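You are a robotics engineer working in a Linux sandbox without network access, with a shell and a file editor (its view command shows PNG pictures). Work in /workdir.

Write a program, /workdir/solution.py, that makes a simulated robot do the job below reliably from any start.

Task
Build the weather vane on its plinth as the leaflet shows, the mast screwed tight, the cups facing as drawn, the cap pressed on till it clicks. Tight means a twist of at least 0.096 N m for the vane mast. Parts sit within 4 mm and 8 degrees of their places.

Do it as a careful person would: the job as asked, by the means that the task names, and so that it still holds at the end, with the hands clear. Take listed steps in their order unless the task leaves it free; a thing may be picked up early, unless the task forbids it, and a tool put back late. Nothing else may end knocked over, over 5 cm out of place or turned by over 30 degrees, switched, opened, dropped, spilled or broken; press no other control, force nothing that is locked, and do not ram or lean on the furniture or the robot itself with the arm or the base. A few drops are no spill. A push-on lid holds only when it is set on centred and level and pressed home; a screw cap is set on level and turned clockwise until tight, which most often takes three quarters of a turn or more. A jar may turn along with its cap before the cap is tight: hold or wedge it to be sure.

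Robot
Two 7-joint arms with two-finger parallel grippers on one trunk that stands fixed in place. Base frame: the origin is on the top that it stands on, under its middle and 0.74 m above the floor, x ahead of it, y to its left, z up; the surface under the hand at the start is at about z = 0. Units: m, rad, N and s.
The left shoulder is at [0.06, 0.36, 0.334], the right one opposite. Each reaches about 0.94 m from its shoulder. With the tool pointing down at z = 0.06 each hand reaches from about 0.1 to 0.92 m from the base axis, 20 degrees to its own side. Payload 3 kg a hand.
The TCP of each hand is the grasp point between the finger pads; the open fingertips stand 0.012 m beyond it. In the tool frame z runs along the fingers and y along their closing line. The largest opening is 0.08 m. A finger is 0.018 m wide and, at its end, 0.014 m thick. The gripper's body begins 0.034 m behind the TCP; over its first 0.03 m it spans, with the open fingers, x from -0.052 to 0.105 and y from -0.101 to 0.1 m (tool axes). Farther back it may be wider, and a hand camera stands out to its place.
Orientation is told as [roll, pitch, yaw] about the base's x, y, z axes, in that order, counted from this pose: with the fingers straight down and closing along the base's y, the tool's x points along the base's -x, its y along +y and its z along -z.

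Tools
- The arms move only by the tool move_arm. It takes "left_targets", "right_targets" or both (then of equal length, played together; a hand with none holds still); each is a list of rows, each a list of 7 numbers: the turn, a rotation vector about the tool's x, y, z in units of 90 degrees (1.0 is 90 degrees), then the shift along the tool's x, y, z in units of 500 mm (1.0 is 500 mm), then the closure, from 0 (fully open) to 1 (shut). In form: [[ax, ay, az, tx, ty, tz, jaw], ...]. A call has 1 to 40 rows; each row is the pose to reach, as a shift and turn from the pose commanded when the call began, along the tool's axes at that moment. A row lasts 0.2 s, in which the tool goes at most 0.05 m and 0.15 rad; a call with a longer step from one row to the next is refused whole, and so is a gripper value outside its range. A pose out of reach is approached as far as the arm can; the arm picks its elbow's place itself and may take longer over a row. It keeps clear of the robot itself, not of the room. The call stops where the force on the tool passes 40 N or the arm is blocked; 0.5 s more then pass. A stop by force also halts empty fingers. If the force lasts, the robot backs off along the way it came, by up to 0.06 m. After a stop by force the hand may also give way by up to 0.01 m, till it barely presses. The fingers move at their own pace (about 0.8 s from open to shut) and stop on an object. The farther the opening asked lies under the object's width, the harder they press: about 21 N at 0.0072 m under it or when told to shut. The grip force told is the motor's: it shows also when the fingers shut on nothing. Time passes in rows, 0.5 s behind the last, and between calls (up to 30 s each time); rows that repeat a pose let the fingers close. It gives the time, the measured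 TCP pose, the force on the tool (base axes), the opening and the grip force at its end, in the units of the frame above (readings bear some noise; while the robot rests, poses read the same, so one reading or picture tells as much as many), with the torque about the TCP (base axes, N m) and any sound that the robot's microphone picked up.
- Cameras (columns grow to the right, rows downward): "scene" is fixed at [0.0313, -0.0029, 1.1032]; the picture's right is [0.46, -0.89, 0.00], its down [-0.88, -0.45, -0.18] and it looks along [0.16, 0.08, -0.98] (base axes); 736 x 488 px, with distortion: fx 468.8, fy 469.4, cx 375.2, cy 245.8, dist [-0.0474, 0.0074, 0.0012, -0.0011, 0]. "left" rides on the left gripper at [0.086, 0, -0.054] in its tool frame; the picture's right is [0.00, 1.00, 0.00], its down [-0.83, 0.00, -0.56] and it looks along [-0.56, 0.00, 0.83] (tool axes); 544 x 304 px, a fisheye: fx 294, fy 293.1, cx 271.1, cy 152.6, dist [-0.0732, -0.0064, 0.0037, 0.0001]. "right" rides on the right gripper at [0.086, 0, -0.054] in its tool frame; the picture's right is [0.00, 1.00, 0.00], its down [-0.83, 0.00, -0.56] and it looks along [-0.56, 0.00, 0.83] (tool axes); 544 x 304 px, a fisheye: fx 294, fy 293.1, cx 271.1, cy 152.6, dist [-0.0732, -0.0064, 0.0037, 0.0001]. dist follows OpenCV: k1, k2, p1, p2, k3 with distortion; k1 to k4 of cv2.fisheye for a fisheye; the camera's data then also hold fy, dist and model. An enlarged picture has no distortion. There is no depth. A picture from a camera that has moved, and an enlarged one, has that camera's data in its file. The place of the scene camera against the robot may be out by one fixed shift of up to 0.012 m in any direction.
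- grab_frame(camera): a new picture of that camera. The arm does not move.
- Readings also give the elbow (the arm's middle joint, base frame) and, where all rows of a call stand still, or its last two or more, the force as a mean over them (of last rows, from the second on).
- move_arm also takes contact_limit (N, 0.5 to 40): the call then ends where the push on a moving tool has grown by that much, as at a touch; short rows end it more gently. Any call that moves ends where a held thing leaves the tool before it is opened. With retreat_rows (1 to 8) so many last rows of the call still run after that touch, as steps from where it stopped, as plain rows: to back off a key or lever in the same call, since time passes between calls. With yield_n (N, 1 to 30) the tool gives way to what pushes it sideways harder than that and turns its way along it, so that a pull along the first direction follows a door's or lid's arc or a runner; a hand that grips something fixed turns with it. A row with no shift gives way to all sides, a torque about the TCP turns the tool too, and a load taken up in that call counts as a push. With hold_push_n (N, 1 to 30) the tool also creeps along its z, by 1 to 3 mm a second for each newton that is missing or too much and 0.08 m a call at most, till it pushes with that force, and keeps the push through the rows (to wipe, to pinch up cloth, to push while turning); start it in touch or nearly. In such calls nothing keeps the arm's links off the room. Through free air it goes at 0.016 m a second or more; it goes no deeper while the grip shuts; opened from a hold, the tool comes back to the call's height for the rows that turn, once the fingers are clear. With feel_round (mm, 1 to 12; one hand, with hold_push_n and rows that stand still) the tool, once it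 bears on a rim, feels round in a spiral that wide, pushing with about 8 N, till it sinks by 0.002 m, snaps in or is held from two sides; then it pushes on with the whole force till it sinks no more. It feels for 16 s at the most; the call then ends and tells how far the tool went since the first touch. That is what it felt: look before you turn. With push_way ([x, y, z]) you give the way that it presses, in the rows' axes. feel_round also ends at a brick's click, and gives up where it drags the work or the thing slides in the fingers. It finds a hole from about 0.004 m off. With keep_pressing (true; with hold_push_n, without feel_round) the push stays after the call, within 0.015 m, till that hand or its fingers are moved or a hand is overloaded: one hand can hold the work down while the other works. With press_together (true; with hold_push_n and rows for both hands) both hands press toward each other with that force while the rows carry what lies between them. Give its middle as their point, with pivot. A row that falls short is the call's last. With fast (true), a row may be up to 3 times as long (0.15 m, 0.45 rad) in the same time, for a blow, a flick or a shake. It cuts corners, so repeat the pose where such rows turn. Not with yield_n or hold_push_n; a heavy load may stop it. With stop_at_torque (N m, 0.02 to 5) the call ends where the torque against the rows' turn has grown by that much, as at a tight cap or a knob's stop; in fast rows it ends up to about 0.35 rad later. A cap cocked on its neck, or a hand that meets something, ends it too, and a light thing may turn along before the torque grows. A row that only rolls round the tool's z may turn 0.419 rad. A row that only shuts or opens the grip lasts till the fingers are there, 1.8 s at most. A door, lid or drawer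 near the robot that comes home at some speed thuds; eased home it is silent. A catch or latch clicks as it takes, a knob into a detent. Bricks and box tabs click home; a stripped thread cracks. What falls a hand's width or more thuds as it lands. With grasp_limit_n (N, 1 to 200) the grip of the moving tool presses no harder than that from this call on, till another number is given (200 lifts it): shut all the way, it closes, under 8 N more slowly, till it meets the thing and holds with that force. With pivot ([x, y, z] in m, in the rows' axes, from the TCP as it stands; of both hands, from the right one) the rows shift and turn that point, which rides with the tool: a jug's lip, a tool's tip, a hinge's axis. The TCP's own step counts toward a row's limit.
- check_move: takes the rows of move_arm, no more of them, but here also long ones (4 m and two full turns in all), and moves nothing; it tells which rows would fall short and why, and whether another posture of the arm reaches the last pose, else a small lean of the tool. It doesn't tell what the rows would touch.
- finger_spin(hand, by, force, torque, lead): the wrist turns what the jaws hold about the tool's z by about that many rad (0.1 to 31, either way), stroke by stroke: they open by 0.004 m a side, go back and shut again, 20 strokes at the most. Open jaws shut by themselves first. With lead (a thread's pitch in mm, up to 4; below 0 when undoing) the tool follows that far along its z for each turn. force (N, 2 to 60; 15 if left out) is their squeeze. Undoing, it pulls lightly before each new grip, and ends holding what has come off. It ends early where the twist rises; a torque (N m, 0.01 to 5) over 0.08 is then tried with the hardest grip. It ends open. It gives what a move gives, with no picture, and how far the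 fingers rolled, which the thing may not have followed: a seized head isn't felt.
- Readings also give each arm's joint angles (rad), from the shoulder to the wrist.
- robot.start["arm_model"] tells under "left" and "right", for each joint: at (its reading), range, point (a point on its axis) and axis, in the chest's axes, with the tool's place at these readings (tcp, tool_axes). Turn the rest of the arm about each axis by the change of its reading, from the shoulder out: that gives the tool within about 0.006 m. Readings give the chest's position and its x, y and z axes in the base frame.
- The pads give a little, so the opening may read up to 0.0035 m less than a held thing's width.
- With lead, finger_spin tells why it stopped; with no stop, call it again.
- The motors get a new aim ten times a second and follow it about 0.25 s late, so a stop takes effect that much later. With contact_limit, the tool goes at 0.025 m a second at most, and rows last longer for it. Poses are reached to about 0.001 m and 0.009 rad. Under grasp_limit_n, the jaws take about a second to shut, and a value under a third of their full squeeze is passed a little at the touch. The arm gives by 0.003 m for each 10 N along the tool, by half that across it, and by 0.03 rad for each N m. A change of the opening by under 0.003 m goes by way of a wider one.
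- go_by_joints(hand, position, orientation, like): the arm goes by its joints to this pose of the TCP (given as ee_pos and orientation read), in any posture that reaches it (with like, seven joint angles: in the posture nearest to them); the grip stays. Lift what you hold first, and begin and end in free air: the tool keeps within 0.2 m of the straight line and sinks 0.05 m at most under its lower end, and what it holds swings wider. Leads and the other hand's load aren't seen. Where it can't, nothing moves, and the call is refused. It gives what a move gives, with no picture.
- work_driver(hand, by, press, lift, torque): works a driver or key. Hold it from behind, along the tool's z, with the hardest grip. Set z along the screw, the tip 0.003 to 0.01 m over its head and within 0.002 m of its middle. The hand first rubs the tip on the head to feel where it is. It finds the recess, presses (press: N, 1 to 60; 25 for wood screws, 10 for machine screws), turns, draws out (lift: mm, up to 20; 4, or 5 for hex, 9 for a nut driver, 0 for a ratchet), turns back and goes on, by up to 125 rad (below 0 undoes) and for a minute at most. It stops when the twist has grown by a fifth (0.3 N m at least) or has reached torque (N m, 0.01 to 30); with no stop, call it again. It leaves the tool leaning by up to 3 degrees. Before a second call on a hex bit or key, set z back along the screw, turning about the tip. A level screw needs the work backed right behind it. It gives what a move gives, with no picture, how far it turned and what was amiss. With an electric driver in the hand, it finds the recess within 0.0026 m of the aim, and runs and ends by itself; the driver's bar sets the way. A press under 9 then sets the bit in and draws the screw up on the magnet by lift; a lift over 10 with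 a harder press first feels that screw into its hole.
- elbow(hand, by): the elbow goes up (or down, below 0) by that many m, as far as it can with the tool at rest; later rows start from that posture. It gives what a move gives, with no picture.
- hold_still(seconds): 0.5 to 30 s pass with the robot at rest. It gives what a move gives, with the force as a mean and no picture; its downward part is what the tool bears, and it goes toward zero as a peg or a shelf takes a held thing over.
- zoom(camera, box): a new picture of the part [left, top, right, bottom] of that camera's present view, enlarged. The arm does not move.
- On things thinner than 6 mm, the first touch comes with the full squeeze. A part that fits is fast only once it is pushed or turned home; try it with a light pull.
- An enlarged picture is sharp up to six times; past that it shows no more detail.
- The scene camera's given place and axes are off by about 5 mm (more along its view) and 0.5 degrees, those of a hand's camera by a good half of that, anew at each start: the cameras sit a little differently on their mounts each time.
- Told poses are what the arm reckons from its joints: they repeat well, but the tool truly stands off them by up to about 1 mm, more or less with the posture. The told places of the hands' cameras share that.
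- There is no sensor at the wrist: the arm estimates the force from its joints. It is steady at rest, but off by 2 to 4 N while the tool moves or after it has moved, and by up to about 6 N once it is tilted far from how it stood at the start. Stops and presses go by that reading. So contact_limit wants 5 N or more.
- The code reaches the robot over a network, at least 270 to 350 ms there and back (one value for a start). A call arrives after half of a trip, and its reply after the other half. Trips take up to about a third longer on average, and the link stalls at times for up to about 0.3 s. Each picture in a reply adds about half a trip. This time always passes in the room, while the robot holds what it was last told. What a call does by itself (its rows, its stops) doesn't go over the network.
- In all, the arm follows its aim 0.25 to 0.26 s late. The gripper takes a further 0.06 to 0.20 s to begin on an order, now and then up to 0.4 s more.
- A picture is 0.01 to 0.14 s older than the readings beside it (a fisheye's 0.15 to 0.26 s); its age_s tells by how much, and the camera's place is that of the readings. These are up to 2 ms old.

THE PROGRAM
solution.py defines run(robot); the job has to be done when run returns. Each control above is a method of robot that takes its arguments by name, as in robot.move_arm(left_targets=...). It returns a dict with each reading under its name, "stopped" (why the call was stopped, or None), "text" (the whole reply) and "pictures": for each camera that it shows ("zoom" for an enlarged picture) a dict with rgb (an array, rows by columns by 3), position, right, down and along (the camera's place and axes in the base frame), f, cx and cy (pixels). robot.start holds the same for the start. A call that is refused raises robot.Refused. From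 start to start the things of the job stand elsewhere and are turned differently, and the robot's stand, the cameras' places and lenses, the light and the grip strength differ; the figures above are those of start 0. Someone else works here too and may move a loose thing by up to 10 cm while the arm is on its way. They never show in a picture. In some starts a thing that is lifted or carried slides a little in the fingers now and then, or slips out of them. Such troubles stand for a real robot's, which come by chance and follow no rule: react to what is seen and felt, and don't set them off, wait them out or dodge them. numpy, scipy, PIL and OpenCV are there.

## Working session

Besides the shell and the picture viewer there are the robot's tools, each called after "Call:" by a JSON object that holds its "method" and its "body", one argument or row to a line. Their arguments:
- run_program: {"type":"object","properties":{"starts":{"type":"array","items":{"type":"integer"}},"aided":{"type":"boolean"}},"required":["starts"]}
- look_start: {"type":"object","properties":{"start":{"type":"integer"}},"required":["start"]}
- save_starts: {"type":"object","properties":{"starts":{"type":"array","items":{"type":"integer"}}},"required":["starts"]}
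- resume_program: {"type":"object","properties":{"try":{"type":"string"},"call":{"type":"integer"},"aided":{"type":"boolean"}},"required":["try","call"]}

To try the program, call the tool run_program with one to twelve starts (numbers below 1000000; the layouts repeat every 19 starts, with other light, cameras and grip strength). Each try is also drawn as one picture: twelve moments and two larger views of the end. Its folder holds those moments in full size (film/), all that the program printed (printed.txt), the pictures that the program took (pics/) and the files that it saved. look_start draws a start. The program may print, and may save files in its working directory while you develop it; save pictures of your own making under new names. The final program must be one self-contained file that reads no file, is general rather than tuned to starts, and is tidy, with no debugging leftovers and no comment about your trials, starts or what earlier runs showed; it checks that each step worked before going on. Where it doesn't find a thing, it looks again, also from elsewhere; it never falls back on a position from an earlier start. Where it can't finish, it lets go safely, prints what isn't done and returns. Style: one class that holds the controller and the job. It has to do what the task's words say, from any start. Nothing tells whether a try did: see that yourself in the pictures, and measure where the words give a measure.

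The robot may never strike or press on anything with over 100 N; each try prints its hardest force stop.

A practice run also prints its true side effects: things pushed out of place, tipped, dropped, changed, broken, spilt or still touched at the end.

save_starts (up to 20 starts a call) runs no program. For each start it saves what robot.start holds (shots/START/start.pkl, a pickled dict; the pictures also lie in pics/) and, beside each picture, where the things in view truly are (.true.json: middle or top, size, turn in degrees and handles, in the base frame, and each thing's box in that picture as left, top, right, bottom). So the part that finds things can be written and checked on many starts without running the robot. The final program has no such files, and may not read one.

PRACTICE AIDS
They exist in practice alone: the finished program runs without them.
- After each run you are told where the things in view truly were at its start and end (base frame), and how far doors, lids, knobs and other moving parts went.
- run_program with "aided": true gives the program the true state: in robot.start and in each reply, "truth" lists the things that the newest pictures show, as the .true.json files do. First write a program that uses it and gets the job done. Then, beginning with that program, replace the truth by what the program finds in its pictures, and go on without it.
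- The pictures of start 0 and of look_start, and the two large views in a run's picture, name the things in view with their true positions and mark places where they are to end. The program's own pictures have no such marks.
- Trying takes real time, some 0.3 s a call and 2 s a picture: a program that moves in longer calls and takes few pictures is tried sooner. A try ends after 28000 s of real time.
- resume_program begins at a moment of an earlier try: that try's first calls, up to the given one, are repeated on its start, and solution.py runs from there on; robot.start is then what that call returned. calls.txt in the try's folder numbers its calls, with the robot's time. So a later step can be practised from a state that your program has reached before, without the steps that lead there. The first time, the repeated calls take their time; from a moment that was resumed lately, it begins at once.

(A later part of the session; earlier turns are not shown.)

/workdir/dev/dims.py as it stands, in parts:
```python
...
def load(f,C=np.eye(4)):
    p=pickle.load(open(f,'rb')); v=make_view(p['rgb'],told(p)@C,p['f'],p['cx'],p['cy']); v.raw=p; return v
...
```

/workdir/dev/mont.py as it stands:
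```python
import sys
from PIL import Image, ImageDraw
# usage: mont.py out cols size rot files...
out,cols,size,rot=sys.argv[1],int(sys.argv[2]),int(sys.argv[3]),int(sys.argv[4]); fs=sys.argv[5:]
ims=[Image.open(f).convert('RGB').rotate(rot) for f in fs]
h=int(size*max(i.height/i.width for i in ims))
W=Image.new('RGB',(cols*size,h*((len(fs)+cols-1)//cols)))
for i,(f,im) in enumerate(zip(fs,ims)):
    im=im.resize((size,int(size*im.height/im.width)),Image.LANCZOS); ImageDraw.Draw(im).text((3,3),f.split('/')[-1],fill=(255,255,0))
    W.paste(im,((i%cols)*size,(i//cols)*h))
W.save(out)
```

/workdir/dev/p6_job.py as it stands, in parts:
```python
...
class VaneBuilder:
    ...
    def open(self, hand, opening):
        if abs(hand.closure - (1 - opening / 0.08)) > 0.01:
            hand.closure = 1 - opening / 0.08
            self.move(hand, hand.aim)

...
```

```bash
cd /workdir; sed -n 1,330p dev/p6_job.py
```

```text
# ----------------------------------------------------------------------------------------------------- the job

TOOL_DOWN = np.diag([-1.0, 1.0, -1.0])
COMPASS = ('red', 'green', 'blue', 'yellow')  # north, west, south, east: anticlockwise from above
SPINDLE_TIP = 192 * MM
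THREAD_START = 4 * MM
APPROACH = 0.06


def slack(shift, tilt, yaw, rise=None):
    """How far a thing may be off, in millimetres and degrees."""
    return np.concatenate([np.array([shift, shift, shift if rise is None else rise]) * MM,
                           np.radians([tilt, tilt, yaw])])


class VaneBuilder:
    """The controller and the job.  A step that goes wrong raises RuntimeError and is taken up again."""

    def __init__(self, robot):
        self.robot, self.reading = robot, robot.start
        self.hands = [self.make_hand('left', 1), self.make_hand('right', -1)]
        self.hands[0].other, self.hands[1].other = self.hands[::-1]
        self.things, self.plinth, self.floor = [], None, 0.03
        self.failures, self.tried = [], None
        self.random = np.random.default_rng(0)
        self.walls = np.array([0.72, 0.53])
        self.fixtures = as_balls([(-0.01, 0, z) for z in np.arange(0, 1, 0.04)] + [(0.04, 0, 0.04)], 0.06)
        self.read()

    def make_hand(self, name, side):
        start = self.robot.start
        picture = start['pictures'][name]
        hand = Record(name=name, side=side, arm=make_arm(start['arm_model'][name], np.array(start['chest position'])),
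                      lens=picture, aim=self.told_pose(name), closure=0.0, load=None, grasp=None, trail=[])
        axes = np.stack([picture['right'], picture['down'], picture['along']], 1)
        hand.mount = inv(hand.aim) @ pose(picture['position'], rot(rotvec(axes)))
        hand.rest = pose((0.36, 0.38 * side, 0.52), TOOL_DOWN @ rot(Y * 0.25))
        hand.rest_q = inverse(hand.arm, hand.rest)[0][0]
        return hand

    # ------------------------------------------------------------------------------------------------- the steps

    def build(self):
        steps = [('mast', self.set_mast), ('tiles', self.set_tiles), ('bead', lambda: self.thread('bead', 90)),
                 ('shaft', lambda: self.thread('shaft', 104, -PI / 2)), ('fin and head', self.set_arrow),
                 ('spacer', lambda: self.thread('spacer', 124)), ('cross', lambda: self.thread('cross', 166)),
                 ('cups', self.set_cups), ('cap', self.set_cap)]
        try:
            self.prepare()
            while steps:
                steps[0][1]()
                print('done:', steps.pop(0)[0])
        except (RuntimeError, self.robot.Refused) as trouble:
            print(f'Stopped: {trouble}. Not done: {", ".join(name for name, _ in steps)}.')
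        self.withdraw()

    def prepare(self):
        for hand in self.hands:
            self.calibrate(hand)
        self.survey()

    def set_mast(self):
        self.mount(self.named('mast'), [self.seat(self.plinth, pose(Z * THREAD_START), 11.2 * MM - THREAD_START)])
        self.tighten(self.named('mast')[0])

    def set_tiles(self):
        self.mount(self.named('tile'), [self.seat(self.plinth, yawed(k * PI / 2) @ yawed(PI / 2, X * 53 * MM), colour=c)
                                        for k, c in enumerate(COMPASS)])

    def thread(self, name, height, yaw=0.0):
        seat = self.seat(self.named('mast')[0], yawed(yaw, Z * height * MM), SPINDLE_TIP - height * MM)
        self.mount(self.named(name), [seat])

    def set_arrow(self):
        for name, x in (('fin', -80), ('head', 80)):
            self.mount(self.named(name), [self.seat(self.named('shaft')[0], pose(np.array([x, 0, 16]) * MM))])

    def set_cups(self):
        on_arm = yawed(-PI / 2, np.array([66, 0, 10]) * MM)
        self.mount(self.named('cup'), [self.seat(self.named('cross')[0], yawed(k * PI / 2) @ on_arm,
                                                 colour='red' if k == 3 else 'white') for k in range(4)])

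    def set_cap(self):
        self.thread('cap', 189)
        cap = self.named('cap')[0]
        options = [option for hand in self.hands for option in self.pickings(hand, cap, grips([(0, 0, 31)], Y, 0, leans=[0]))]
        option = self.cheapest([[option] for option in options])[0]
        hand = option.hand
        self.make_room(option)
        self.travel(hand, option.start, option.start_q)
        self.close(hand)
        self.move(hand, option.T, pace=0.02)
        for limit in (10, 20, 30):
            self.move(hand, shifted(option.T, -Z * 0.025), pace=MM, contact_limit=limit)
            self.move(hand, shifted(option.T, Z * 0.002))
        self.move(hand, option.start)

    def named(self, name):
        return [thing for thing in self.things if thing.name == name]

    @staticmethod
    def seat(base, local, entry=9 * MM, colour=None):
        """A place on another thing; `entry` is how far above it the part first meets that thing."""
        return Record(base=base, local=local, entry=entry, colour=colour, taken=False)

    def withdraw(self):
        for hand in sorted(self.hands, key=lambda hand: self.route(hand, hand.rest, hand.rest_q) is None):
            self.park(hand)

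    # ------------------------------------------------------------------------------------------ mounting one part

    def mount(self, parts, seats):
        """Puts each of the parts into a free seat of its colour, the easiest first."""
        troubles, self.failures, self.tried = 0, [], None
        while not all(seat.taken for seat in seats):
            try:
                self.advance([part for part in parts if part.seat is None], [s for s in seats if not s.taken])
            except (RuntimeError, self.robot.Refused) as trouble:
                troubles += 1
                self.failures += [(self.tried.hand, self.tried.q)] if self.tried else []
                if troubles > 4 + 2 * len(seats):
                    raise
                print(f'{parts[0].name}: {trouble}; trying again')

    def advance(self, parts, seats):
        """Takes the next move toward a filled seat: a pick, a change of hands or the setting in."""
        holder = next((hand for hand in self.hands if hand.load), None)
        if holder is None:
            if any(part.T is None for part in parts):
                self.survey()
            plan = next(filter(None, (self.cheapest(self.pick_chains(part, seats)) for part in parts)), None)
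            if not plan:
                raise RuntimeError('no way to take hold of it')
            self.pick(plan)
            return
        self.check_load(holder)
        held = Record(T=inv(holder.grasp), width=holder.opening, cost=0.0)
        plan = self.cheapest([[option] for option in self.settings(holder, holder.load, [held], seats)])
        if plan:
            self.set_in(plan[0])
        else:
            self.hand_over(holder, seats)

    def pick(self, plan):
        option = self.tried = plan[0]
        hand, part = option.hand, option.part
        self.make_room(option)
        self.open(hand, option.opening)
        self.travel(hand, option.start, option.start_q)
        expected = part.T
        if not self.inspect(hand, part, slack(4, 2, 6, 2)):
            part.T = None
            raise RuntimeError('it is not where it was')
        T = part.T @ inv(expected) @ option.T
        T = shifted(T, Z * max(0, self.floor + 0.7 * MM - self.lowest(T, option.opening)))
        self.move(hand, shifted(T, -0.012 * T[:3, 2]), T, pace=0.03)
        self.grasp(hand, part)
        self.move(hand, shifted(hand.aim, Z * 0.012), shifted(hand.aim, Z * 0.05), pace=0.012)

    def grasp(self, hand, part):
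        self.close(hand)
        if hand.opening < 2 * MM:
            part.T = None
            self.let_go(hand, 0.05)
            raise RuntimeError('the fingers shut on nothing')
        hand.load, hand.grasp = part, inv(hand.T) @ part.T

    def check_load(self, hand):
        """Measures how the part sits in the fingers."""
        part = hand.load
        part.pivot = apply(inv(hand.grasp), Z * 3 * MM)
        if not (self.inspect(hand, part, slack(1.5, 2, 2)) or self.inspect(hand, part, slack(5, 10, 10))):
            print('load not recognised')
            part.T = hand.T @ hand.grasp
        hand.grasp = inv(hand.T) @ part.T

    def let_go(self, hand, opening, back=APPROACH):
        hand.load = None
        self.open(hand, opening)
        self.move(hand, shifted(hand.aim, -0.015 * hand.aim[:3, 2]), shifted(hand.aim, -back * hand.aim[:3, 2]),
                  pace=0.02)

    def set_in(self, option):
        hand, part, seat = option.hand, option.part, option.seat
        local, self.tried = seat.local @ option.same, option
        self.make_room(option)
        self.travel(hand, option.start, option.start_q)
        self.post_watcher(option)
        self.watch(hand, part, seat, slack(2, 3, 3), slack(1.5, 1, 3, 1))
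        for attempt in range(4):
            self.line_up(hand, part, seat, local)
            self.move(hand, shifted(hand.aim, -Z * (self.height(part, seat, local) - seat.entry + 3 * MM)), pace=1.5 * MM)
            self.watch(hand, part, seat, slack(1, 2, 1, 2), slack(0.7, 1, 1))
            if self.height(part, seat, local) < seat.entry - 1.5 * MM:
                break
            self.move(hand, shifted(hand.aim, Z * 6 * MM))
            self.watch(hand, part, seat, slack(1, 2, 1), slack(0.7, 1, 1))
        else:
            self.move(hand, shifted(hand.aim, Z * 0.03))
            raise RuntimeError('it does not go in')
        depth = self.height(part, seat, local) - option.drop + 1.5 * MM
        self.move(hand, shifted(hand.aim, -Z * depth), pace=max(1.5 * MM, depth / 20), contact_limit=15)
        self.watch(hand, part, seat, slack(1, 2, 1, 2), slack(0.7, 1, 1))
        self.let_go(hand, option.opening)
        part.T = seat.base.T @ local
        self.watch(hand, part, seat, slack(1, 2, 2, 2), slack(0.7, 1, 2))
        part.T = part.T @ inv(option.same)
        part.seat, seat.taken = seat, True
        del part.pivot

    @staticmethod
    def height(part, seat, local):
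        return (inv(seat.base.T @ local) @ part.T)[2, 3] * local[2, 2]

    def line_up(self, hand, part, seat, local):
        """Brings the part just over its seat; each correction is approached from above, against the joints' friction."""
        tip = -Z * part.model.peg * MM
        for attempt in range(7):
            goal = seat.base.T @ pose(Z * (seat.entry + 2 * MM)) @ local
            shift, turn = apply(goal, tip) - apply(part.T, tip), rotvec(goal[:3, :3] @ part.T[:3, :3].T)
            self.note('off', (shift / MM).round(2), np.degrees(turn).round(2))
            turn *= norm(turn) > 0.008 + 0.004 * attempt
            if norm(shift[:2]) < (0.2 if part.model.peg else 0.4) * MM + attempt * 0.03 * MM and abs(shift[2]) < 1.2 * MM and not turn.any():
                return
            aim = twisted(hand.aim, np.concatenate([shift, turn]), apply(part.T, tip))
            above = shifted(aim, Z * 6 * MM)
            self.move(hand, above, above, shifted(aim, Z * 3 * MM), aim)
            self.watch(hand, part, seat, slack(0.7, 1, 1), slack(0.5, 0.5, 0.7))

    def tighten(self, mast):
        top = [grip for grip in mast.model.grips if grip.width < 0.01]
        options = [option for hand in self.hands for option in self.pickings(hand, mast, top)]
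        for option in options:
            option.cost += (option.q[6] - (option.hand.arm.low[6] + option.hand.arm.high[6]) / 2) ** 2
        option = self.cheapest([[option] for option in options])[0]
        hand = option.hand
        self.make_room(option)
        self.open(hand, option.opening)
        self.travel(hand, option.start, option.start_q)
        self.move(hand, option.T, pace=0.02)
        for attempt in range(4):
            reply = self.call('finger_spin', hand=hand.name, by=30, force=15, torque=0.14, lead=1.0)
            hand.aim = hand.T
            if reply['stopped']:
                break
        self.let_go(hand, option.opening)
        mast.T = self.plinth.T.copy()

    def hand_over(self, giver, seats):
        raise RuntimeError('no way to set it in')

    # --------------------------------------------------------------------------------------------------- planning

    def pick_chains(self, part, seats):
        """Pairs of a way to take the part and a way to set it in with that same grip."""
        chains = []
        for hand in self.hands:
            pickings = self.pickings(hand, part, part.model.grips)
            usable = [grip for grip in part.model.grips if any(option.grip is grip for option in pickings)]
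            settings = self.settings(hand, part, usable, seats)
            chains += [[first, then] for first in pickings for then in settings if then.grip is first.grip]
        return chains

    def pickings(self, hand, part, grips_):
        """The ways in which the hand reaches the part where it lies."""
        options = []
        for grip, same in itertools.product(grips_, part.model.same):
            T, opening = part.T @ same @ grip.T, min(0.08, grip.width + 0.018)
            rise = max(0, self.floor + MM - self.lowest(T, opening)) if T[2, 2] < 0.1 else np.inf
            if rise < 8 * MM:
                T = shifted(T, Z * rise)
                options.append(Record(grip=grip, T=T, start=shifted(T, -APPROACH * T[:3, 2]), opening=opening,
                                      seat=None, cost=grip.cost + 1 + T[2, 2] + 150 * rise))
        return self.in_reach(hand, part, options)

    def settings(self, hand, part, grips_, seats):
        """The ways in which the hand reaches a seat with the part."""
        options = []
        for grip, same, seat in itertools.product(grips_, part.model.same, seats):
            T = seat.base.T @ seat.local @ same @ grip.T
            if seat.colour in (None, part.colour) and T[2, 2] < 0.2 and grip.cost < 2.5:
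                options.append(Record(grip=grip, T=T, start=shifted(T, Z * (seat.entry + 0.025)), same=same, seat=seat,
                                      opening=min(0.08, grip.width + 0.012), cost=1 + T[2, 2]))
        return self.in_reach(hand, part, options)

    def in_reach(self, hand, part, options):
        if not options:
            return []
        starts, start_costs = inverse(hand.arm, [option.start for option in options])
        ends, end_costs = inverse(hand.arm, [option.T for option in options], starts)
        balls = np.concatenate([self.surroundings(part), self.robot_balls(hand.other, hand.other.rest_q)])
        for option, start, end, cost in zip(options, starts, ends, np.maximum(start_costs, end_costs)):
            option.hand, option.part, option.start_q, option.q, option.balls = hand, part, start, end, balls
            option.checks = [self.arm_risk, self.hand_risk]
            option.cost += cost + 0.02 * norm(start - hand.q) ** 2 + 3 * max(0, -0.06 - hand.side * option.T[1, 3])
            option.cost += sum(0.4 + 2 * (norm(end - q) < 0.5) for other, q in self.failures if other is hand)
            option.cost += np.inf if norm(end - start) > 0.8 else 0
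        return [option for option in options if np.isfinite(option.cost)]

    @staticmethod
    def cheapest(chains):
        """The chain of options with the least cost.  Risks add to the cost and are only worked out where needed."""
        queue = sorted((sum(option.cost for option in chain), k) for k, chain in enumerate(chains))
        while queue:
            bound, k = heapq.heappop(queue)
            option = max(chains[k], key=lambda option: len(option.checks))
            if sum(option.cost for option in chains[k]) <= bound:
                if not option.checks:
                    return chains[k]
                option.cost += option.checks.pop()(option)
            total = sum(option.cost for option in chains[k])
            if np.isfinite(total):
                heapq.heappush(queue, (total, k))
        return None

    @staticmethod
    def hand_risk(option):
        """How near the hand comes to other things.  Where the spindle is in its way, the part slides the last bit."""
        T, boxes, option.drop = option.T, hand_model(round(option.opening / MM)).boxes, 0.0
        balls = option.balls[norm(option.balls[:, :3] - apply(T, -0.09 * Z)) < 0.21 + option.balls[:, 3]]
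        own, top = option.part.T, 0.05
        if option.seat:
            own, top = option.seat.base.T @ option.seat.local, option.seat.entry + 0.025
            drops = np.arange(0, max(MM, option.seat.entry - 0.025), 4 * MM)
            first = bisect.bisect(drops, False, key=lambda drop: box_gap(shifted(T, Z * drop), boxes, balls) > 5 * MM)
            option.drop = drops[min(first, len(drops) - 1)]
        own, T = shifted(own, Z * option.drop), shifted(T, Z * option.drop)
        retreat = [shifted(T, -back * T[:3, 2]) for back in (0, 0.015, 0.035, APPROACH)]
```

```bash
cd /workdir; sed -n 331,624p dev/p6_job.py; cat dev/harness.py dev/aided.py
```

```text
        option.path = [shifted(T, Z * rise) for rise in np.linspace(0, top - option.drop, 3)] + retreat[1:]
        gap = 1
        for step in option.path:
            gap = min(gap, box_gap(step, boxes, balls))
            if gap < 2.5 * MM:
                return np.inf
        own = as_balls(apply(own, option.part.model.points))
        if any(box_gap(step, boxes, own) < 0.7 * MM for step in retreat):
            return np.inf
        return 2 * max(0, 1 - gap / 0.012) ** 2 + 15 * option.drop

    def arm_risk(self, option):
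        option.postures, costs = inverse(option.hand.arm, [option.path[k] for k in (0, 2, -1)], option.q)
        gaps = self.gaps(option.hand, option.postures, hand_model(round(option.opening / MM)).boxes, option.balls)
        return 0 if np.isfinite(costs).all() and gaps.min() > 2.5 * MM else np.inf

    @staticmethod
    def lowest(T, opening):
        boxes = hand_model(round(opening / MM)).boxes
        return T[2, 3] + (boxes[:, 0] @ T[2, :3] - boxes[:, 1] @ np.abs(T[2, :3])).min()

    def surroundings(self, *left_out):
        things = [t for t in self.things if t.T is not None and not any(t is other for other in left_out)]
        return np.concatenate([self.fixtures] + [as_balls(apply(thing.T, thing.model.points)) for thing in things])

    @staticmethod
    def robot_balls(hand, q):
        """Balls round an arm and its hand, with some room to spare."""
        T, balls = links(hand.arm, q[None])
        grid = [(0, y, z, 40) for y in (-70, -35, 0, 35, 70) for z in (-55, -95, -130)]
        grid += [(0, y, -8, 24) for y in (-45, -15, 15, 45)] + [(88, 0, -60, 30), (50, 0, -80, 25), (-40, 0, -60, 28)]
        grid = np.array(grid) * MM
        return np.concatenate([balls[0], np.hstack([apply(T[0], grid[:, :3]), grid[:, 3:]])]) + (0, 0, 0, 0.015)

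    def gaps(self, hand, postures, boxes, balls):
        """For each posture, the least distance of the arm and its hand from the balls and the walls."""
        result = []
        for T, own in zip(*links(hand.arm, postures)):
            moving = own[4:]
            high = balls[balls[:, 2] + balls[:, 3] > (moving[:, 2] - moving[:, 3]).min() - 0.03]
            middles, halves = apply(T, boxes[:, 0]), boxes[:, 1] @ np.abs(T[:3, :3]).T
            result.append(min(box_gap(T, boxes, np.concatenate([balls, own[:13]])),
                              (cdist(moving[:, :3], high[:, :3]) - moving[:, 3:] - high[:, 3]).min(initial=1),
                              (self.walls - (middles + halves)[:, :2]).min(),
                              (self.walls - moving[:, :2] - moving[:, 3:]).min(),
                              (moving[:, 2] - moving[:, 3]).min() - self.floor,
                              (middles - halves)[:, 2].min() - self.floor + 2.5 * MM))
        return np.array(result)

    def hand_boxes(self, hand):
        boxes = hand_model(round(hand.opening / MM)).boxes
        if hand.load is None:
            return boxes
        return np.concatenate([boxes, [bounds(apply(hand.grasp, solid)) for solid in hand.load.model.solids]])

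    def make_room(self, option):
        """Sends the other arm to rest if it stands in the way of an option."""
        hand = option.hand
        boxes, balls = hand_model(round(option.opening / MM)).boxes, self.robot_balls(hand.other, hand.other.q)
        if self.gaps(hand, np.vstack([option.postures, option.start_q]), boxes, balls).min() < 2.5 * MM:
            self.park(hand.other)

    def park(self, hand):
        if norm(hand.q - hand.rest_q) > 0.2:
            self.travel(hand, hand.rest, hand.rest_q, insist=False)

    def travel(self, hand, T, q, insist=True):
        """Goes through free air to a pose and posture."""
        route = self.route(hand, T, q)
        if route is None and insist:
            self.park(hand.other)
            route = self.route(hand, T, q)
        if route is None:
            raise RuntimeError('no free way for the arm')
        for T, q in route:
            hand.trail.append((hand.T, hand.q))
            reply = self.call('go_by_joints', hand=hand.name, position=T[:3, 3].tolist(), like=q.tolist(),
                              orientation=Rotation.from_matrix(T[:3, :3] @ TOOL_DOWN).as_euler('xyz').tolist())
            self.after_move(hand, T, reply)

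    def route(self, hand, T, q):
        """The shortest free way by a few poses between, as a list of poses and postures; None if there is none."""
        if norm(q - hand.q) < 1e-3:
            return []
        boxes = self.hand_boxes(hand)
        balls = np.concatenate([self.surroundings(hand.load), self.robot_balls(hand.other, hand.other.q)])
        ends = [(hand.T, hand.q), (T, q)]
        nodes = ends + [(hand.rest, hand.rest_q)] + hand.trail[-3:]
        shifts = [Z * rise for rise in (0.06, 0.14, 0.24)] + [Z * 0.1 + Y * 0.12 * hand.side, Z * 0.3 + Y * 0.1 * hand.side]
        for end, posture in ends:
            vias = [shifted(end, shift) for shift in (*shifts, Z * 0.03 - 0.12 * end[:3, 2])]
            nodes += [(via, at) for via, at, cost in zip(vias, *inverse(hand.arm, vias, posture)) if np.isfinite(cost)]
        end_gaps = self.gaps(hand, np.array([hand.q, q]), boxes, balls)

        def risk(i, j):
            (a, first), (b, last) = nodes[i], nodes[j]
            postures = np.linspace(first, last, 4 + int(np.abs(last - first) @ (20, 20, 12, 14, 6, 6, 3)))
            places = forward(hand.arm, postures)[0][:, :3, 3]
            line = np.linspace(a[:3, 3], b[:3, 3], 20)
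            if cdist(places, line).min(1).max() > 0.17 or places[:, 2].min() < line[:, 2].min() - 0.04:
                return np.inf
            need = (end_gaps + 0.08 * cdist(places, [hand.T[:3, 3], T[:3, 3]])).min(1).clip(max=0.02) - 2 * MM
            worst = 0
            for k in (2, 0, 1, 3):
                gaps = self.gaps(hand, postures[k::4], boxes, balls)
                if (gaps < need[k::4].clip(max=8 * MM)).any():
                    return np.inf
                worst = max(worst, (need[k::4] - gaps).max())
            return 250 * worst

        postures = np.array([posture for _, posture in nodes])
        lengths, tested = 0.7 + cdist(postures, postures), set()
        while True:
            before = dijkstra(lengths, indices=0, return_predecessors=True)[1]
            way = [1]
            while way[0] > 0:
                way.insert(0, before[way[0]])
            if way[0] < 0:
                return None
            leg = next((leg for leg in zip(way, way[1:]) if leg not in tested), None)
            if leg is None:
                return [nodes[k] for k in way[1:]]
            tested |= {leg, leg[::-1]}
            lengths[leg] = lengths[leg[::-1]] = lengths[leg] + risk(*leg)

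    # ---------------------------------------------------------------------------------------------------- looking

    def look(self, hand, centre, radius):
        """An enlarged picture of a ball of space from a hand's camera."""
        local = apply(inv(hand.T @ hand.mount), centre)
        lens, off_axis = hand.lens, angle(local, Z)
        size = np.array(lens['rgb'].shape[1::-1])
        pixel = lens['f'] * off_axis * (1 + lens['dist'][0] * off_axis ** 2) * unit(local[:2])
        half = np.clip(lens['f'] * radius / norm(local), 45, 150)
        middle = np.clip(pixel + (lens['cx'], lens['cy']), half, size - half)
        return self.zoom(hand, [*(middle - half), *(middle + half)])

    def zoom(self, hand, frame):
        picture = self.robot.zoom(camera=hand.name, box=[int(v) for v in frame])['pictures']['zoom']
        return make_view(picture['rgb'], hand.T @ hand.mount, picture['f'], picture['cx'], picture['cy'])

    def calibrate(self, hand):
        """Finds how the camera sits on the hand from its view of the open fingers."""
        self.open(hand, 0.08)
        self.travel(hand, hand.rest, hand.rest_q)
        views = [self.look(hand, apply(hand.T, (0, side * 0.05, -0.003)), 0.028) for side in (1, -1)]
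        fingers = Record(model=OPEN_FINGERS, T=hand.T, pivot=hand.mount[:3, 3], slack=slack(5, 0.35, 0.35))
        fit(views, [fingers])
        self.note('cal', fingers.match, ((fingers.T - hand.T)[:3, 3] / MM).round(1), views=views, things=[fingers])
        hand.mount = inv(fingers.T) @ hand.T @ hand.mount

    def screens(self, *left_out):
        """Everything that may hide something from a camera."""
        hands = [Record(model=hand_model(round(hand.opening / MM)), T=hand.T) for hand in self.hands]
        return hands + [t for t in self.things if t.T is not None and not any(t is other for other in left_out)]

    def inspect(self, hand, thing, leeway):
        """Refines a thing's pose from one hand's camera; tells whether it is there."""
        before, thing.slack = thing.T, leeway
        view = self.look(hand, apply(thing.T, thing.model.middle), thing.model.radius + 0.012)
        fit([view], [thing], self.screens(thing))
        self.note('inspect', thing.name, round(thing.match, 2), thing.seen, ((thing.T - before)[:3, 3] / MM).round(1),
                  np.degrees(rotvec(thing.T[:3, :3] @ before[:3, :3].T)).round(1), views=[view], things=[thing])
        if thing.match < 0.55:
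            thing.T = before
        return thing.match >= 0.55

    def watch(self, hand, part, seat, part_leeway, base_leeway):
        """Measures a part and the thing that it goes onto with both hands' cameras."""
        base = seat.base
        centre = apply(base.T @ seat.local, Z * (seat.entry + 0.005 if hand.load else 0.01))
        views = [self.look(h, centre, 0.045) for h in (hand, hand.other)]
        views[1].slack = slack(0.8, 0.12, 0.12)
        part.slack, base.slack, before = part_leeway, base_leeway, base.T
        fit(views, [part, base], self.screens(part, base))
        self.carry(base, before)
        rel = inv(base.T @ seat.local) @ part.T
        self.note('watch', part.name, round(part.match, 2), part.seen, round(base.match, 2), base.seen, (rel[:3, 3] / MM).round(2),
                  np.degrees(rotvec(rel[:3, :3])).round(1), views=views, things=[part, base])
        if hand.load:
            hand.grasp = inv(hand.T) @ part.T

    def carry(self, base, before):
        """Moves all that is built on a thing along with it."""
        for thing in self.things:
            if thing.seat and thing.seat.base is base:
                old, thing.T = thing.T, base.T @ inv(before) @ thing.T
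                self.carry(thing, old)

    def post_watcher(self, option):
        """Brings the free hand's camera to where it sees the seat from the side."""
        hand, watcher, seat = option.hand, option.hand.other, option.seat
        self.open(watcher, 0.08)
        target = apply(seat.base.T @ seat.local, Z * (seat.entry - option.part.model.peg * MM + 4 * MM))
        holding = shifted(option.T, Z * seat.entry)
        screens = [Record(model=hand_model(round(hand.opening / MM)), T=holding)] + self.screens(option.part, seat.base)[2:]
        first_sight = unit((apply(holding, hand.mount[:3, 3]) - target) * (1, 1, 0))
        balls = [self.robot_balls(hand, q) for q in (*option.postures, hand.q)]
        return self.view_from_aside(watcher, target, screens, balls,
                                    lambda sights: 3 * (sights @ first_sight) ** 2 + 3 * (sights[:, 2] + 0.35) ** 2)

    def view_from_aside(self, hand, target, screens, balls, dislike):
        """Takes a hand to a free place from which its camera sees the target; tells whether there was one."""
        way, rise, distance, roll, pan, nod = self.random.uniform(
            (-PI, 0.1, 0.2, -1.6, -0.5, -0.2), (PI, 1.0, 0.5, 1.6, 0.5, 0.3), (900, 6)).T
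        sights = Rotation.from_euler('yz', np.stack([rise, way], 1))
        cameras = np.tile(np.eye(4), (len(way), 1, 1))
        cameras[:, :3, :3] = (sights.as_matrix() @ np.stack([Y, Z, X], 1)
                              @ Rotation.from_euler('xyz', np.stack([-nod, pan, roll], 1)).as_matrix())
        cameras[:, :3, 3] = target - distance[:, None] * sights.apply(X)
        tools = cameras @ inv(hand.mount)
        tools = tools[(tools[:, 2, 3] > self.floor + 0.05) & (hand.side * (tools[:, 1, 3] - target[1]) > -0.05)]
        postures, costs = inverse(hand.arm, tools)
        costs += 0.15 * norm(postures - hand.q)
        if self.in_view(hand, target):
            tools, postures, costs = np.vstack([tools, [hand.T]]), np.vstack([postures, hand.q]), np.append(costs, -0.3)
        eyes = (tools @ hand.mount)[:, :3, 3]
        costs += dislike(unit(target - eyes)) + 7 * norm(target - eyes)
        spots = target + np.concatenate([ring(8 * MM, z, 6) for z in (0, 6 * MM)])
        balls, boxes = np.concatenate([self.surroundings(), *balls]), self.hand_boxes(hand)
        ranking = []
        for k in np.argsort(costs)[:np.isfinite(costs).sum()]:
            if len(ranking) > 2 and costs[k] > sorted(ranking)[2][0]:
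                break
            if self.gaps(hand, postures[k][None], boxes, balls)[0] > 0.012:
                ranking.append((costs[k] + 8 * hidden(eyes[k], spots, screens, 0).mean(), k))
        for cost, k in sorted(ranking)[:6]:
            if self.route(hand, tools[k], postures[k]) is not None:
                self.note('watcher', round(cost, 2), (eyes[k] - target).round(2), len(ranking), np.isfinite(costs).sum())
                self.travel(hand, tools[k], postures[k])
                return True
        self.note('watcher none')
        return False

    @staticmethod
    def in_view(hand, point):
        x, y, z = apply(inv(hand.T @ hand.mount), point)
        return abs(x) < 0.6 * z and -0.35 * z < y < 0.25 * z

    # -------------------------------------------------------------------------------------------------- the robot

    def told_pose(self, name):
        turn = Rotation.from_euler('xyz', self.reading[name + '_orientation']).as_matrix()
        return pose(self.reading[name + '_ee_pos'], turn @ TOOL_DOWN)

    def read(self):
        for hand in self.hands:
            hand.T, hand.q = self.told_pose(hand.name), np.array(self.reading[hand.name + '_joint angles'])
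            hand.opening = max(0.0, self.reading[hand.name + '_opening'])
            if hand.load:
                hand.load.T = hand.T @ hand.grasp

    def call(self, control, **arguments):
        self.reading = getattr(self.robot, control)(**arguments)
        self.read()
        return self.reading

    def move(self, hand, *poses, pace=0.04, **options):
        """Moves the tool straight from pose to pose, by at most `pace` in a row."""
        rows, back = [], inv(hand.aim)
        last = np.zeros(6)
        for T in poses:
            relative = back @ T
            goal = np.concatenate([rotvec(relative[:3, :3]), relative[:3, 3]])
            count = int(max(norm((goal - last)[:3]) / 0.12, norm((goal - last)[3:]) / pace)) + 1
            rows += [[*(row[:3] / (PI / 2)), *(row[3:] / 0.5), hand.closure]
                     for row in np.linspace(last, goal, count + 1)[1:]]
            last = goal
        reply = self.call('move_arm', **{hand.name + '_targets': np.array(rows).tolist()}, **options)
        return self.after_move(hand, poses[-1], reply, touching=bool(options))

    def after_move(self, hand, aim, reply, touching=False):
        """Keeps track of the commanded pose and of the load; tells whether the move ran to its end."""
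        complete = not reply['stopped'] and 'out of reach' not in reply['text']
        hand.aim = aim if complete else hand.T
        if hand.load and hand.opening < 2 * MM:
            hand.load.T, hand.load = None, None
            raise RuntimeError('it slipped out of the fingers')
        if not complete and not touching:
            raise RuntimeError(reply['stopped'] or 'a pose is out of reach')
        return complete

    def open(self, hand, opening):
        if abs(hand.closure - (1 - opening / 0.08)) > 0.01:
            hand.closure = 1 - opening / 0.08
            self.move(hand, hand.aim)

    def close(self, hand):
        hand.closure = 1.0
        self.move(hand, hand.aim)


def run(robot):
    VaneBuilder(robot).build()


# ======================================================================= development harness (not part of the final)
import pickle, time, os, sys
from PIL import Image
NAMES={'north tile':('tile','red'),'east tile':('tile','yellow'),'south tile':('tile','blue'),'west tile':('tile','green'),'bearing bead':('bead','white'),
 'arrow shaft':('shaft','wood'),'arrow head':('head','red'),'tail fin':('fin','blue'),'spacer tube':('spacer','black'),'rotor cross':('cross','wood'),
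 'wind cup':('cup','white'),'vane mast':('mast','wood'),'spindle cap':('cap','black')}
def from_truth(t):
    name,colour=NAMES[t['name']]; m=KIT[name]; R=rot(Z*np.radians(t['yaw']-(90 if name=='cup' else 0)))
    return Record(name=name,colour=colour,model=m,T=pose(np.array(t['centre'])-R@m.middle,R),seat=None,tilt=t['tilt'])
def overlay(view,things,others=()):
    im=view.rgb.copy()
    for k,t in enumerate(things):
        _,px,_=edge_points(view,t,[o for o in (*things,*others) if o is not t],200)
        for u,v in px: cv2.circle(im,(int(round(u*8)),int(round(v*8))),6,[(0,255,255),(255,0,255)][k%2],-1,cv2.LINE_AA,3)
    return im[::-1,::-1]
class Dev(VaneBuilder):
    n=0; calls=0
    def __init__(s,robot):
        s.log=open('log.txt','w'); s.t0=time.time(); s.cpu=time.process_time(); super().__init__(robot)
    def note(s,*a,views=None,things=None):
        tag=''
        if views:
            s.n+=1; tag=f'#{s.n:03d}'
            ims=[overlay(v,things,[o for o in s.screens(*things)] if a[0]!='cal' else ()) for v in views]; H=max(i.shape[0] for i in ims)
            Image.fromarray(np.hstack([np.pad(i,((0,H-i.shape[0]),(0,0),(0,0))) for i in ims])).save(f'v{s.n:03d}.jpg',quality=88)
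            pickle.dump(dict(views=[(v.T,v.f,v.centre,cv2.imencode('.jpg',v.rgb,[1,97])[1]) for v in views],things=[(getattr(t,'name',''),t.T) for t in things],
               hands=[(h.T,h.opening) for h in s.hands],world=[(t.name,t.T) for t in s.things]),open(f'v{s.n:03d}.pkl','wb'))
        print(f"{s.reading['clock']:6.1f}",tag,*a,file=s.log,flush=True)
    def call(s,control,**k):
        cpu=time.process_time()-s.cpu
        try: r=super().call(control,**k)
        except s.robot.Refused as e: s.note('REFUSED',control,e); raise
        s.cpu=time.process_time()
        h=k.get('hand') or ('left' if 'left_targets' in k else 'right')
        extra=[l for l in r['text'].split('\n') if not l.startswith(('left_','right_','clock','chest','truth')) and 'joints allow' not in l and 'so far' not in l]
        s.note('  ',control[:4],h[0],r[h+'_ee_pos'],r[h+'_orientation'],'F',r[h+'_wrist_force'],'op',r[h+'_opening'],r[h+'_gripper_force'],
               {a:b for a,b in k.items() if a not in('hand','position','orientation','like','left_targets','right_targets')} or '',
               'dq %.2f'%np.abs(np.array(k['like'])-r[h+'_joint angles']).max() if 'like' in k else '','cpu %.1f'%cpu if cpu>1 else '',*extra)
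        return r
    def zoom(s,hand,frame):
        r=s.robot.zoom(camera=hand.name,box=[int(v) for v in frame]); p=r['pictures']['zoom']; s.truth=r.get('truth',[])
        return make_view(p['rgb'],hand.T@hand.mount,p['f'],p['cx'],p['cy'])
    def watch(s,hand,part,seat,*a):
        r=super().watch(hand,part,seat,*a)
        for x in (part,seat.base):
            mid=apply(x.T,x.model.middle)
            for t in getattr(s,'truth',[]):
                if NAMES.get(t['name'],[0])[0]==x.name and norm(t['centre']-mid)<0.03: s.note('     truth',x.name,t['centre'],t['yaw'],t['tilt'],'est-true',((mid-t['centre'])/MM).round(1))
        return r
    def inspect(s,*a):
        r=super().inspect(*a); return r or s.lenient
    lenient=False
    def survey(s):
        if s.things: raise KeyboardInterrupt('lost')
        tr=s.robot.start['truth']; s.things=[from_truth(t) for t in tr if t['name'] in NAMES]
        s.named('cup')[0].colour='red'
        yc=s.named('mast')[0].T[1,3]+0.14
        s.plinth=Record(name='plinth',colour='brown',model=KIT['plinth'],T=pose([0.305,yc-0.005,0.044]),seat=None); s.things.append(s.plinth)
        s.floor=0.019; s.walls=s.plinth.T[:2,3]+(0.415,0.635)
        s.fixtures=np.concatenate([s.fixtures,as_balls([(0.535+0.25*z,yc+y,z) for z in np.arange(0.01,0.275,0.015) for y in np.arange(-0.22,0.221,0.015)],0.008)])
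    def mount(s,parts,seats):
        try: super().mount(parts,seats)
        except RuntimeError as e:
            print('SKIP',parts[0].name,e)
            if parts[0].name not in('cup','tile','fin','head') or any(h.load for h in s.hands): raise
    def set_cups(s):
        if abs(s.plinth.T[1,3])<0.02: super().set_cups()
    lenient=True
```

```bash
cd /workdir; cat dev/dims.py; cat dev/lg.py; cat dev/fake.py; grep -E '#[0-9]+ (inspect|watch)' runs/010_start9/log.txt | awk '{print $1,$2,$3,$4}' | awk '{k=$3" "$4; if(k!=p){printf "\n%s:",k}; printf " %s",$2; p=k}' | cut -c1-200
```

```text
import sys,pickle,glob,json
exec(open('/workdir/dev/p1_geom.py').read()); exec(open('/workdir/dev/p3_fit.py').read())
from scipy.optimize import least_squares
from scipy.spatial import cKDTree
from PIL import Image
def told(p):
    u,_,v=np.linalg.svd(np.stack([p['right'],p['down'],p['along']],1)); return pose(p['position'],u@v)
def load(f,C=np.eye(4)):
    p=pickle.load(open(f,'rb')); v=make_view(p['rgb'],told(p)@C,p['f'],p['cx'],p['cy']); v.raw=p; return v
def overlay(view,things,others=(),scale=1):
    im=cv2.resize(view.rgb,None,fx=scale,fy=scale,interpolation=cv2.INTER_CUBIC) if scale!=1 else view.rgb.copy()
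    for t in things:
        _,px,_=edge_points(view,t,[o for o in (*things,*others) if o is not t],300)
        for u,v in (px+0.5)*scale-0.5: cv2.circle(im,(int(round(u*8)),int(round(v*8))),6,(0,255,255),-1,cv2.LINE_AA,3)
    return im
def sheet(ims,cols,out='/tmp/a.png',size=544,flip=True):
    W=Image.new('RGB',(cols*size,size*((len(ims)+cols-1)//cols)))
    for i,im in enumerate(ims):
        im=Image.fromarray(im[::-1,::-1] if flip else im); im.thumbnail((size,size),Image.LANCZOS); W.paste(im,((i%cols)*size,(i//cols)*size))
    W.save(out)
def fit_dims(build,par,free,groups,rounds=3,sig=2.0):
    """groups: list of (views,thing). thing.slack and view.slack act as priors."""
    par=dict(par); par0=dict(par)
    for r in range(rounds):
        m=build(**par); data=[]
        for views,t in groups:
            t.model=m; T0=t.T0; t.T=T0 if r==0 else t.T
            if r==0: fit(views,[t],getattr(t,'others',()))
            for v in views:
                _,px,n=edge_points(v,t,getattr(t,'others',()),500)
                reach=[14,8,5][min(r,2)]
                off,pk=nearest_edge(edge_strength(v,px,n,reach),np.zeros(len(px)),reach/2)
                k=pk>0.3; data.append((v,t,(px+off[:,None]*n)[k],n[k],pk[k]))
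        movers=[t for _,t in groups]+[v for vs,_ in groups for v in vs if v.slack is not None]
        movers=list({id(o):o for o in movers}.values())
        for o in movers:
            if not hasattr(o,'T0'): o.T0=o.T
        def piv(o): return apply(o.T0,m.middle) if hasattr(o,'model') else [apply(t.T0,m.middle) for vs,t in groups if any(o is v for v in vs)][0]
        def res_one(v,t,q,n,w,mm):
            tt=Record(model=mm,T=t.T); _,px,nn=edge_points(v,tt,(),2500)
            tree=cKDTree(np.hstack([px,4*np.stack([nn[:,0]**2-nn[:,1]**2,2*nn[:,0]*nn[:,1]],1)]))
            _,i=tree.query(np.hstack([q,4*np.stack([n[:,0]**2-n[:,1]**2,2*n[:,0]*n[:,1]],1)]))
            return ((q-px[i])*nn[i]).sum(1)*np.sign((nn[i]*n).sum(1))
        for it in range(4):
            m=build(**par); ms=[build(**{**par,k:par[k]+0.1}) for k in free]
            nP=len(free)+6*len(movers); H=np.zeros((nP,nP)); g=np.zeros(nP); allr=[]
            for v,t,q,n,w in data:
                r0=res_one(v,t,q,n,w,m); Jm=np.zeros((len(r0),nP))
                for j,mm in enumerate(ms): Jm[:,j]=np.clip((res_one(v,t,q,n,w,mm)-r0)/0.1,-40,40)
                P,px,nn=edge_points(v,Record(model=m,T=t.T),(),2500); P=P[cKDTree(px).query(q)[1]]
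                depth=(P-v.T[:3,3])@v.T[:3,2]; gain=np.hstack([n,-((q-v.centre)*n).sum(1,keepdims=True)/v.f])@v.T[:3,:3].T*(v.f/depth)[:,None]
                for j,o in enumerate(movers):
                    if o is t or o is v: Jm[:,len(free)+6*j:len(free)+6*j+6]=np.hstack([gain,np.cross(P-piv(o),gain)])*(-1 if o is t else 1)
                ww=w**2/(1+(r0/[2.5,1.2,0.8][min(r,2)])**2)**2/4
                H+=Jm.T*ww@Jm; g-=Jm.T@(ww*r0); allr.append(r0)
            for j,k in enumerate(free): H[j,j]+=1/sig**2; g[j]-=(par[k]-par0[k])/sig**2
            for j,o in enumerate(movers):
                s=slice(len(free)+6*j,len(free)+6*j+6); D=o.T@inv(o.T0); cur=np.r_[apply(D,piv(o))-piv(o),rotvec(D[:3,:3])]
                H[s,s]+=np.diag(1/(o.slack+1e-7)**2); g[s]-=cur/(o.slack+1e-7)**2
            d=np.linalg.solve(H,g)
            for j,k in enumerate(free): par[k]+=d[j]
            for j,o in enumerate(movers): o.T=twisted(o.T,d[len(free)+6*j:len(free)+6*j+6],piv(o))
    sd=np.sqrt(np.diag(np.linalg.inv(H)))
    print(' '.join(f'{k}={par[k]:.2f}({sd[j]:.2f})' for j,k in enumerate(free)),'med',np.median(np.abs(np.concatenate(allr))).round(2))
    for _,t in groups: t.model=build(**par)
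    return par
def plinth(W=130,H=25,disc=45,tip=45,side=17.3,so=53,sl=26.6,sw=6.6,stud=3,sh=11,dz=0.0):
    return model([box(W,W,(-H,0)),lathe((stud,0),(stud,sh-0.9),(stud-0.9,sh))],
      [(ring(disc,dz,96),Z)]+around([(np.array([(0,0,dz),(side,side,dz)]),Z),(np.array([(side,side,dz),(tip,0,dz)]),Z),(np.array([(side,-side,dz),(tip,0,dz)]),Z),hole(so,sw,sl,0)],4))
import sys,re
# lg.py run t0 t1 [pattern]
f=sys.argv[1]; t0=float(sys.argv[2]) if len(sys.argv)>2 else 0; t1=float(sys.argv[3]) if len(sys.argv)>3 else 1e9; pat=sys.argv[4] if len(sys.argv)>4 else '.'
for l in open(f'/workdir/runs/{f}/log.txt'):
    try: t=float(l.split()[0])
    except Exception: continue
    if t0<=t<=t1 and re.search(pat,l):
        l=re.sub(r'\s+',' ',l).replace(', ',' ').replace('[ ','[').replace(' ]',']').replace("{'contact_limit': ",'CL').replace('(the readings are from after the stop); the commanded pose is now the measured one','')
        print(re.sub(r'(?<![\d])0\.(?=\d)','.',l).strip()[:200])
"""kinematic stand-in for the robot: checks planning offline (no pictures)"""
import sys,json
src=''.join(open(f'/workdir/dev/{p}.py').read() for p in('p1_geom','p2_kit','p3_fit','p4_arm','p6_job','harness','aided'))
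exec(compile(src,'all','exec'))
class Fake:
    class Refused(Exception): pass
    def __init__(s,n):
        s.start=pickle.load(open(f'/workdir/shots/{n}/start.pkl','rb'))
        tr=json.load(open(f'/workdir/shots/{n}/pics/000_scene.true.json')); s.start['truth']=tr if isinstance(tr,list) else tr['things']
        s.r={k:v for k,v in s.start.items()}; s.r['text']=''; s.arm={h:make_arm(s.start['arm_model'][h],np.array([0,0,.334])) for h in('left','right')}; s.n=0
    def put(s,h,T,q):
        s.r[h+'_ee_pos']=T[:3,3].round(5).tolist(); s.r[h+'_orientation']=Rotation.from_matrix(T[:3,:3]@TOOL_DOWN).as_euler('xyz').round(5).tolist(); s.r[h+'_joint angles']=list(q); return dict(s.r)
    def go_by_joints(s,hand,position,orientation,like):
        s.r['clock']+=1.5+np.abs(np.array(like)-s.r[hand+'_joint angles']).max()*1.2; s.n+=1
        return s.put(hand,pose(position,Rotation.from_euler('xyz',orientation).as_matrix()@TOOL_DOWN),like)
    def move_arm(s,**k):
        h='left' if 'left_targets' in k else 'right'; row=np.array(k[h+'_targets'][-1]); assert len(k[h+'_targets'])<=40
        T=pose(s.r[h+'_ee_pos'],Rotation.from_euler('xyz',s.r[h+'_orientation']).as_matrix()@TOOL_DOWN)@pose(row[3:6]*.5,rot(row[:3]*PI/2))
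        s.r[h+'_opening']=0.08*(1-row[6]) if row[6]<1 else s.width; s.r['clock']+=1+0.2*len(k[h+'_targets'])
        return s.put(h,T,inverse(s.arm[h],T,np.array(s.r[h+'_joint angles']))[0][0])
    def finger_spin(s,**k): return dict(s.r,stopped='tight')
class Off(Dev):
    def calibrate(s,hand): s.travel(hand,hand.rest,hand.rest_q)
    def inspect(s,*a): return True
    def watch(s,*a): pass
    def pick(s,plan):
        o=plan[0]; s.robot.width=o.grip.width; b=plan[-1]
        print(f"  {o.part.name:6s}{o.part.colour:7s}{o.hand.name[0]} w{o.grip.width*1e3:.0f} tilt {np.degrees(angle(o.T[:3,2],-Z)):.0f}/{np.degrees(angle(b.T[:3,2],-Z)):.0f} cam{'up' if o.T[2,0]>=-0.01 else 'dn'} cost {o.cost:.1f} {b.cost:.1f} drop {b.drop*1e3:.0f} n{len(plan)} t{s.reading['clock']:.0f} j{s.robot.n} cpu{time.process_time()-s.c0:.0f}")
        super().pick(plan)
if __name__=='__main__':
  os.chdir('/tmp')
  for n in map(int,sys.argv[1:]):
    print('start',n); d=Off(Fake(n)); d.c0=time.process_time(); d.build()

inspect mast: #003 #004
watch mast: #005 #006 #007 #008 #009 #010
inspect tile: #011 #012
watch tile: #013 #014 #015 #016 #017 #018
inspect tile: #019 #020
watch tile: #021 #022 #023 #024 #025 #026 #027 #028 #029 #030 #031 #032 #033 #034 #035 #036 #037 #038 #039
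inspect tile: #040 #041
watch tile: #042 #043 #044 #045 #046 #047 #048 #049 #050 #051 #052
inspect tile: #053 #054
watch tile: #055 #056 #057 #058 #059
inspect bead: #060 #061
watch bead: #062 #063 #064 #065 #066 #067 #068 #069 #070
inspect shaft: #071 #072
watch shaft: #073 #074 #075 #076 #077 #078 #079 #080 #081 #082 #083 #084 #085
inspect shaft: #086
watch shaft: #087 #088 #089 #090 #091 #092 #093 #094 #095 #096 #097 #098 #099 #100 #101 #102 #103 #104 #105 #106 #107 #108 #109 #110 #111
inspect fin: #112 #113
watch fin: #114 #115 #116 #117 #118 #119 #120 #121 #122 #123 #124 #125 #126 #127 #128 #129 #130 #131
inspect head: #132 #133
watch head: #134 #135 #136 #137 #138 #139 #140 #141 #142 #143 #144 #145 #146 #147 #148 #149 #150 #151 #152 #153 #154 #155 #156 #157 #158 #159 #160
inspect spacer: #161 #162
watch spacer: #163 #164 #165 #166 #167 #168
inspect cross: #169
```

View /workdir/start0/pics/000_scene.png

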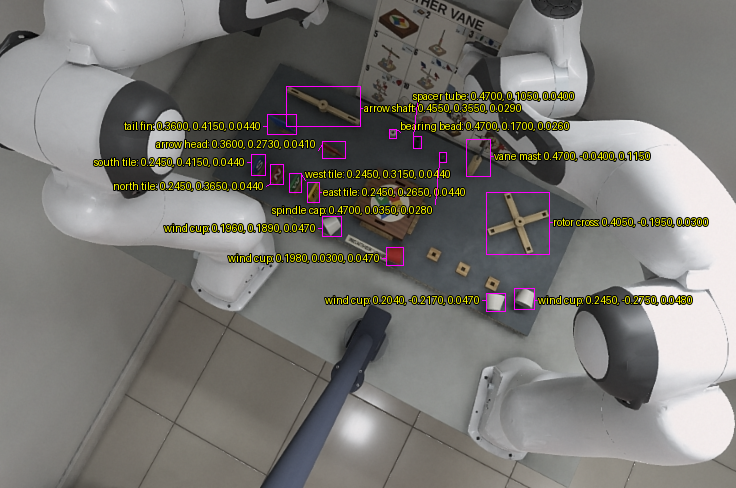

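```bash
cd /workdir; python3 -c "
import json
tr=json.load(open('shots/0/pics/000_scene.true.json'))
tr=tr if isinstance(tr,list) else tr['things']
for t in tr: print({k:v for k,v in t.items() if k!='box'})
"; ls runs/010_start9 | grep -v '^v' ; python3 dev/mont.py /tmp/a.png 3 520 0 runs/010_start9/v003.jpg runs/010_start9/v004.jpg runs/010_start9/v012.jpg runs/010_start9/v113.jpg runs/010_start9/v133.jpg runs/010_start9/v072.jpg
```

```text
{'name': 'north tile', 'centre': [0.245, 0.365, 0.044], 'size': [0.04, 0.006, 0.047], 'yaw': 0.0, 'tilt': 0, 'foot_top_z': [0.02, 0.067]}
{'name': 'east tile', 'centre': [0.245, 0.265, 0.044], 'size': [0.04, 0.006, 0.047], 'yaw': 0.0, 'tilt': 0, 'foot_top_z': [0.02, 0.067]}
{'name': 'south tile', 'centre': [0.245, 0.415, 0.044], 'size': [0.04, 0.006, 0.047], 'yaw': 0.0, 'tilt': 0, 'foot_top_z': [0.02, 0.067]}
{'name': 'west tile', 'centre': [0.245, 0.315, 0.044], 'size': [0.04, 0.006, 0.047], 'yaw': 0.0, 'tilt': 0, 'foot_top_z': [0.02, 0.067]}
{'name': 'bearing bead', 'centre': [0.47, 0.17, 0.026], 'size': [0.018, 0.018, 0.014], 'yaw': -90.0, 'tilt': 0, 'foot_top_z': [0.019, 0.033]}
{'name': 'arrow shaft', 'centre': [0.455, 0.355, 0.029], 'size': [0.2, 0.023, 0.02], 'yaw': -90.0, 'tilt': 0, 'foot_top_z': [0.019, 0.039]}
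{'name': 'arrow head', 'centre': [0.36, 0.273, 0.041], 'size': [0.06, 0.004, 0.042], 'yaw': -90.0, 'tilt': 0, 'foot_top_z': [0.02, 0.062]}
{'name': 'tail fin', 'centre': [0.36, 0.415, 0.044], 'size': [0.071, 0.004, 0.048], 'yaw': -90.0, 'tilt': 0, 'foot_top_z': [0.02, 0.068]}
{'name': 'spacer tube', 'centre': [0.47, 0.105, 0.04], 'size': [0.014, 0.014, 0.042], 'yaw': -90.0, 'tilt': 0, 'foot_top_z': [0.019, 0.061]}
{'name': 'rotor cross', 'centre': [0.405, -0.195, 0.03], 'size': [0.152, 0.152, 0.022], 'yaw': -45.0, 'tilt': 0, 'foot_top_z': [0.019, 0.041]}
{'name': 'wind cup', 'centre': [0.198, 0.03, 0.047], 'size': [0.042, 0.033, 0.055], 'yaw': 19.0, 'tilt': 0, 'foot_top_z': [0.019, 0.074]}
{'name': 'wind cup', 'centre': [0.196, 0.189, 0.047], 'size': [0.042, 0.033, 0.055], 'yaw': -122.0, 'tilt': 0, 'foot_top_z': [0.019, 0.074]}
{'name': 'wind cup', 'centre': [0.204, -0.217, 0.047], 'size': [0.042, 0.033, 0.055], 'yaw': 107.0, 'tilt': 0, 'foot_top_z': [0.019, 0.074]}
{'name': 'wind cup', 'centre': [0.245, -0.275, 0.048], 'size': [0.042, 0.033, 0.055], 'yaw': -90.0, 'tilt': 0, 'foot_top_z': [0.02, 0.075]}
{'name': 'vane mast', 'centre': [0.47, -0.04, 0.115], 'size': [0.02, 0.02, 0.192], 'yaw': -90.0, 'tilt': 0, 'foot_top_z': [0.019, 0.211]}
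{'name': 'spindle cap', 'centre': [0.47, 0.035, 0.028], 'size': [0.018, 0.018, 0.018], 'yaw': -90.0, 'tilt': 0, 'foot_top_z': [0.019, 0.037]}
calls.txt
film
film.png
log.txt
pics
printed.txt
solution.py
```

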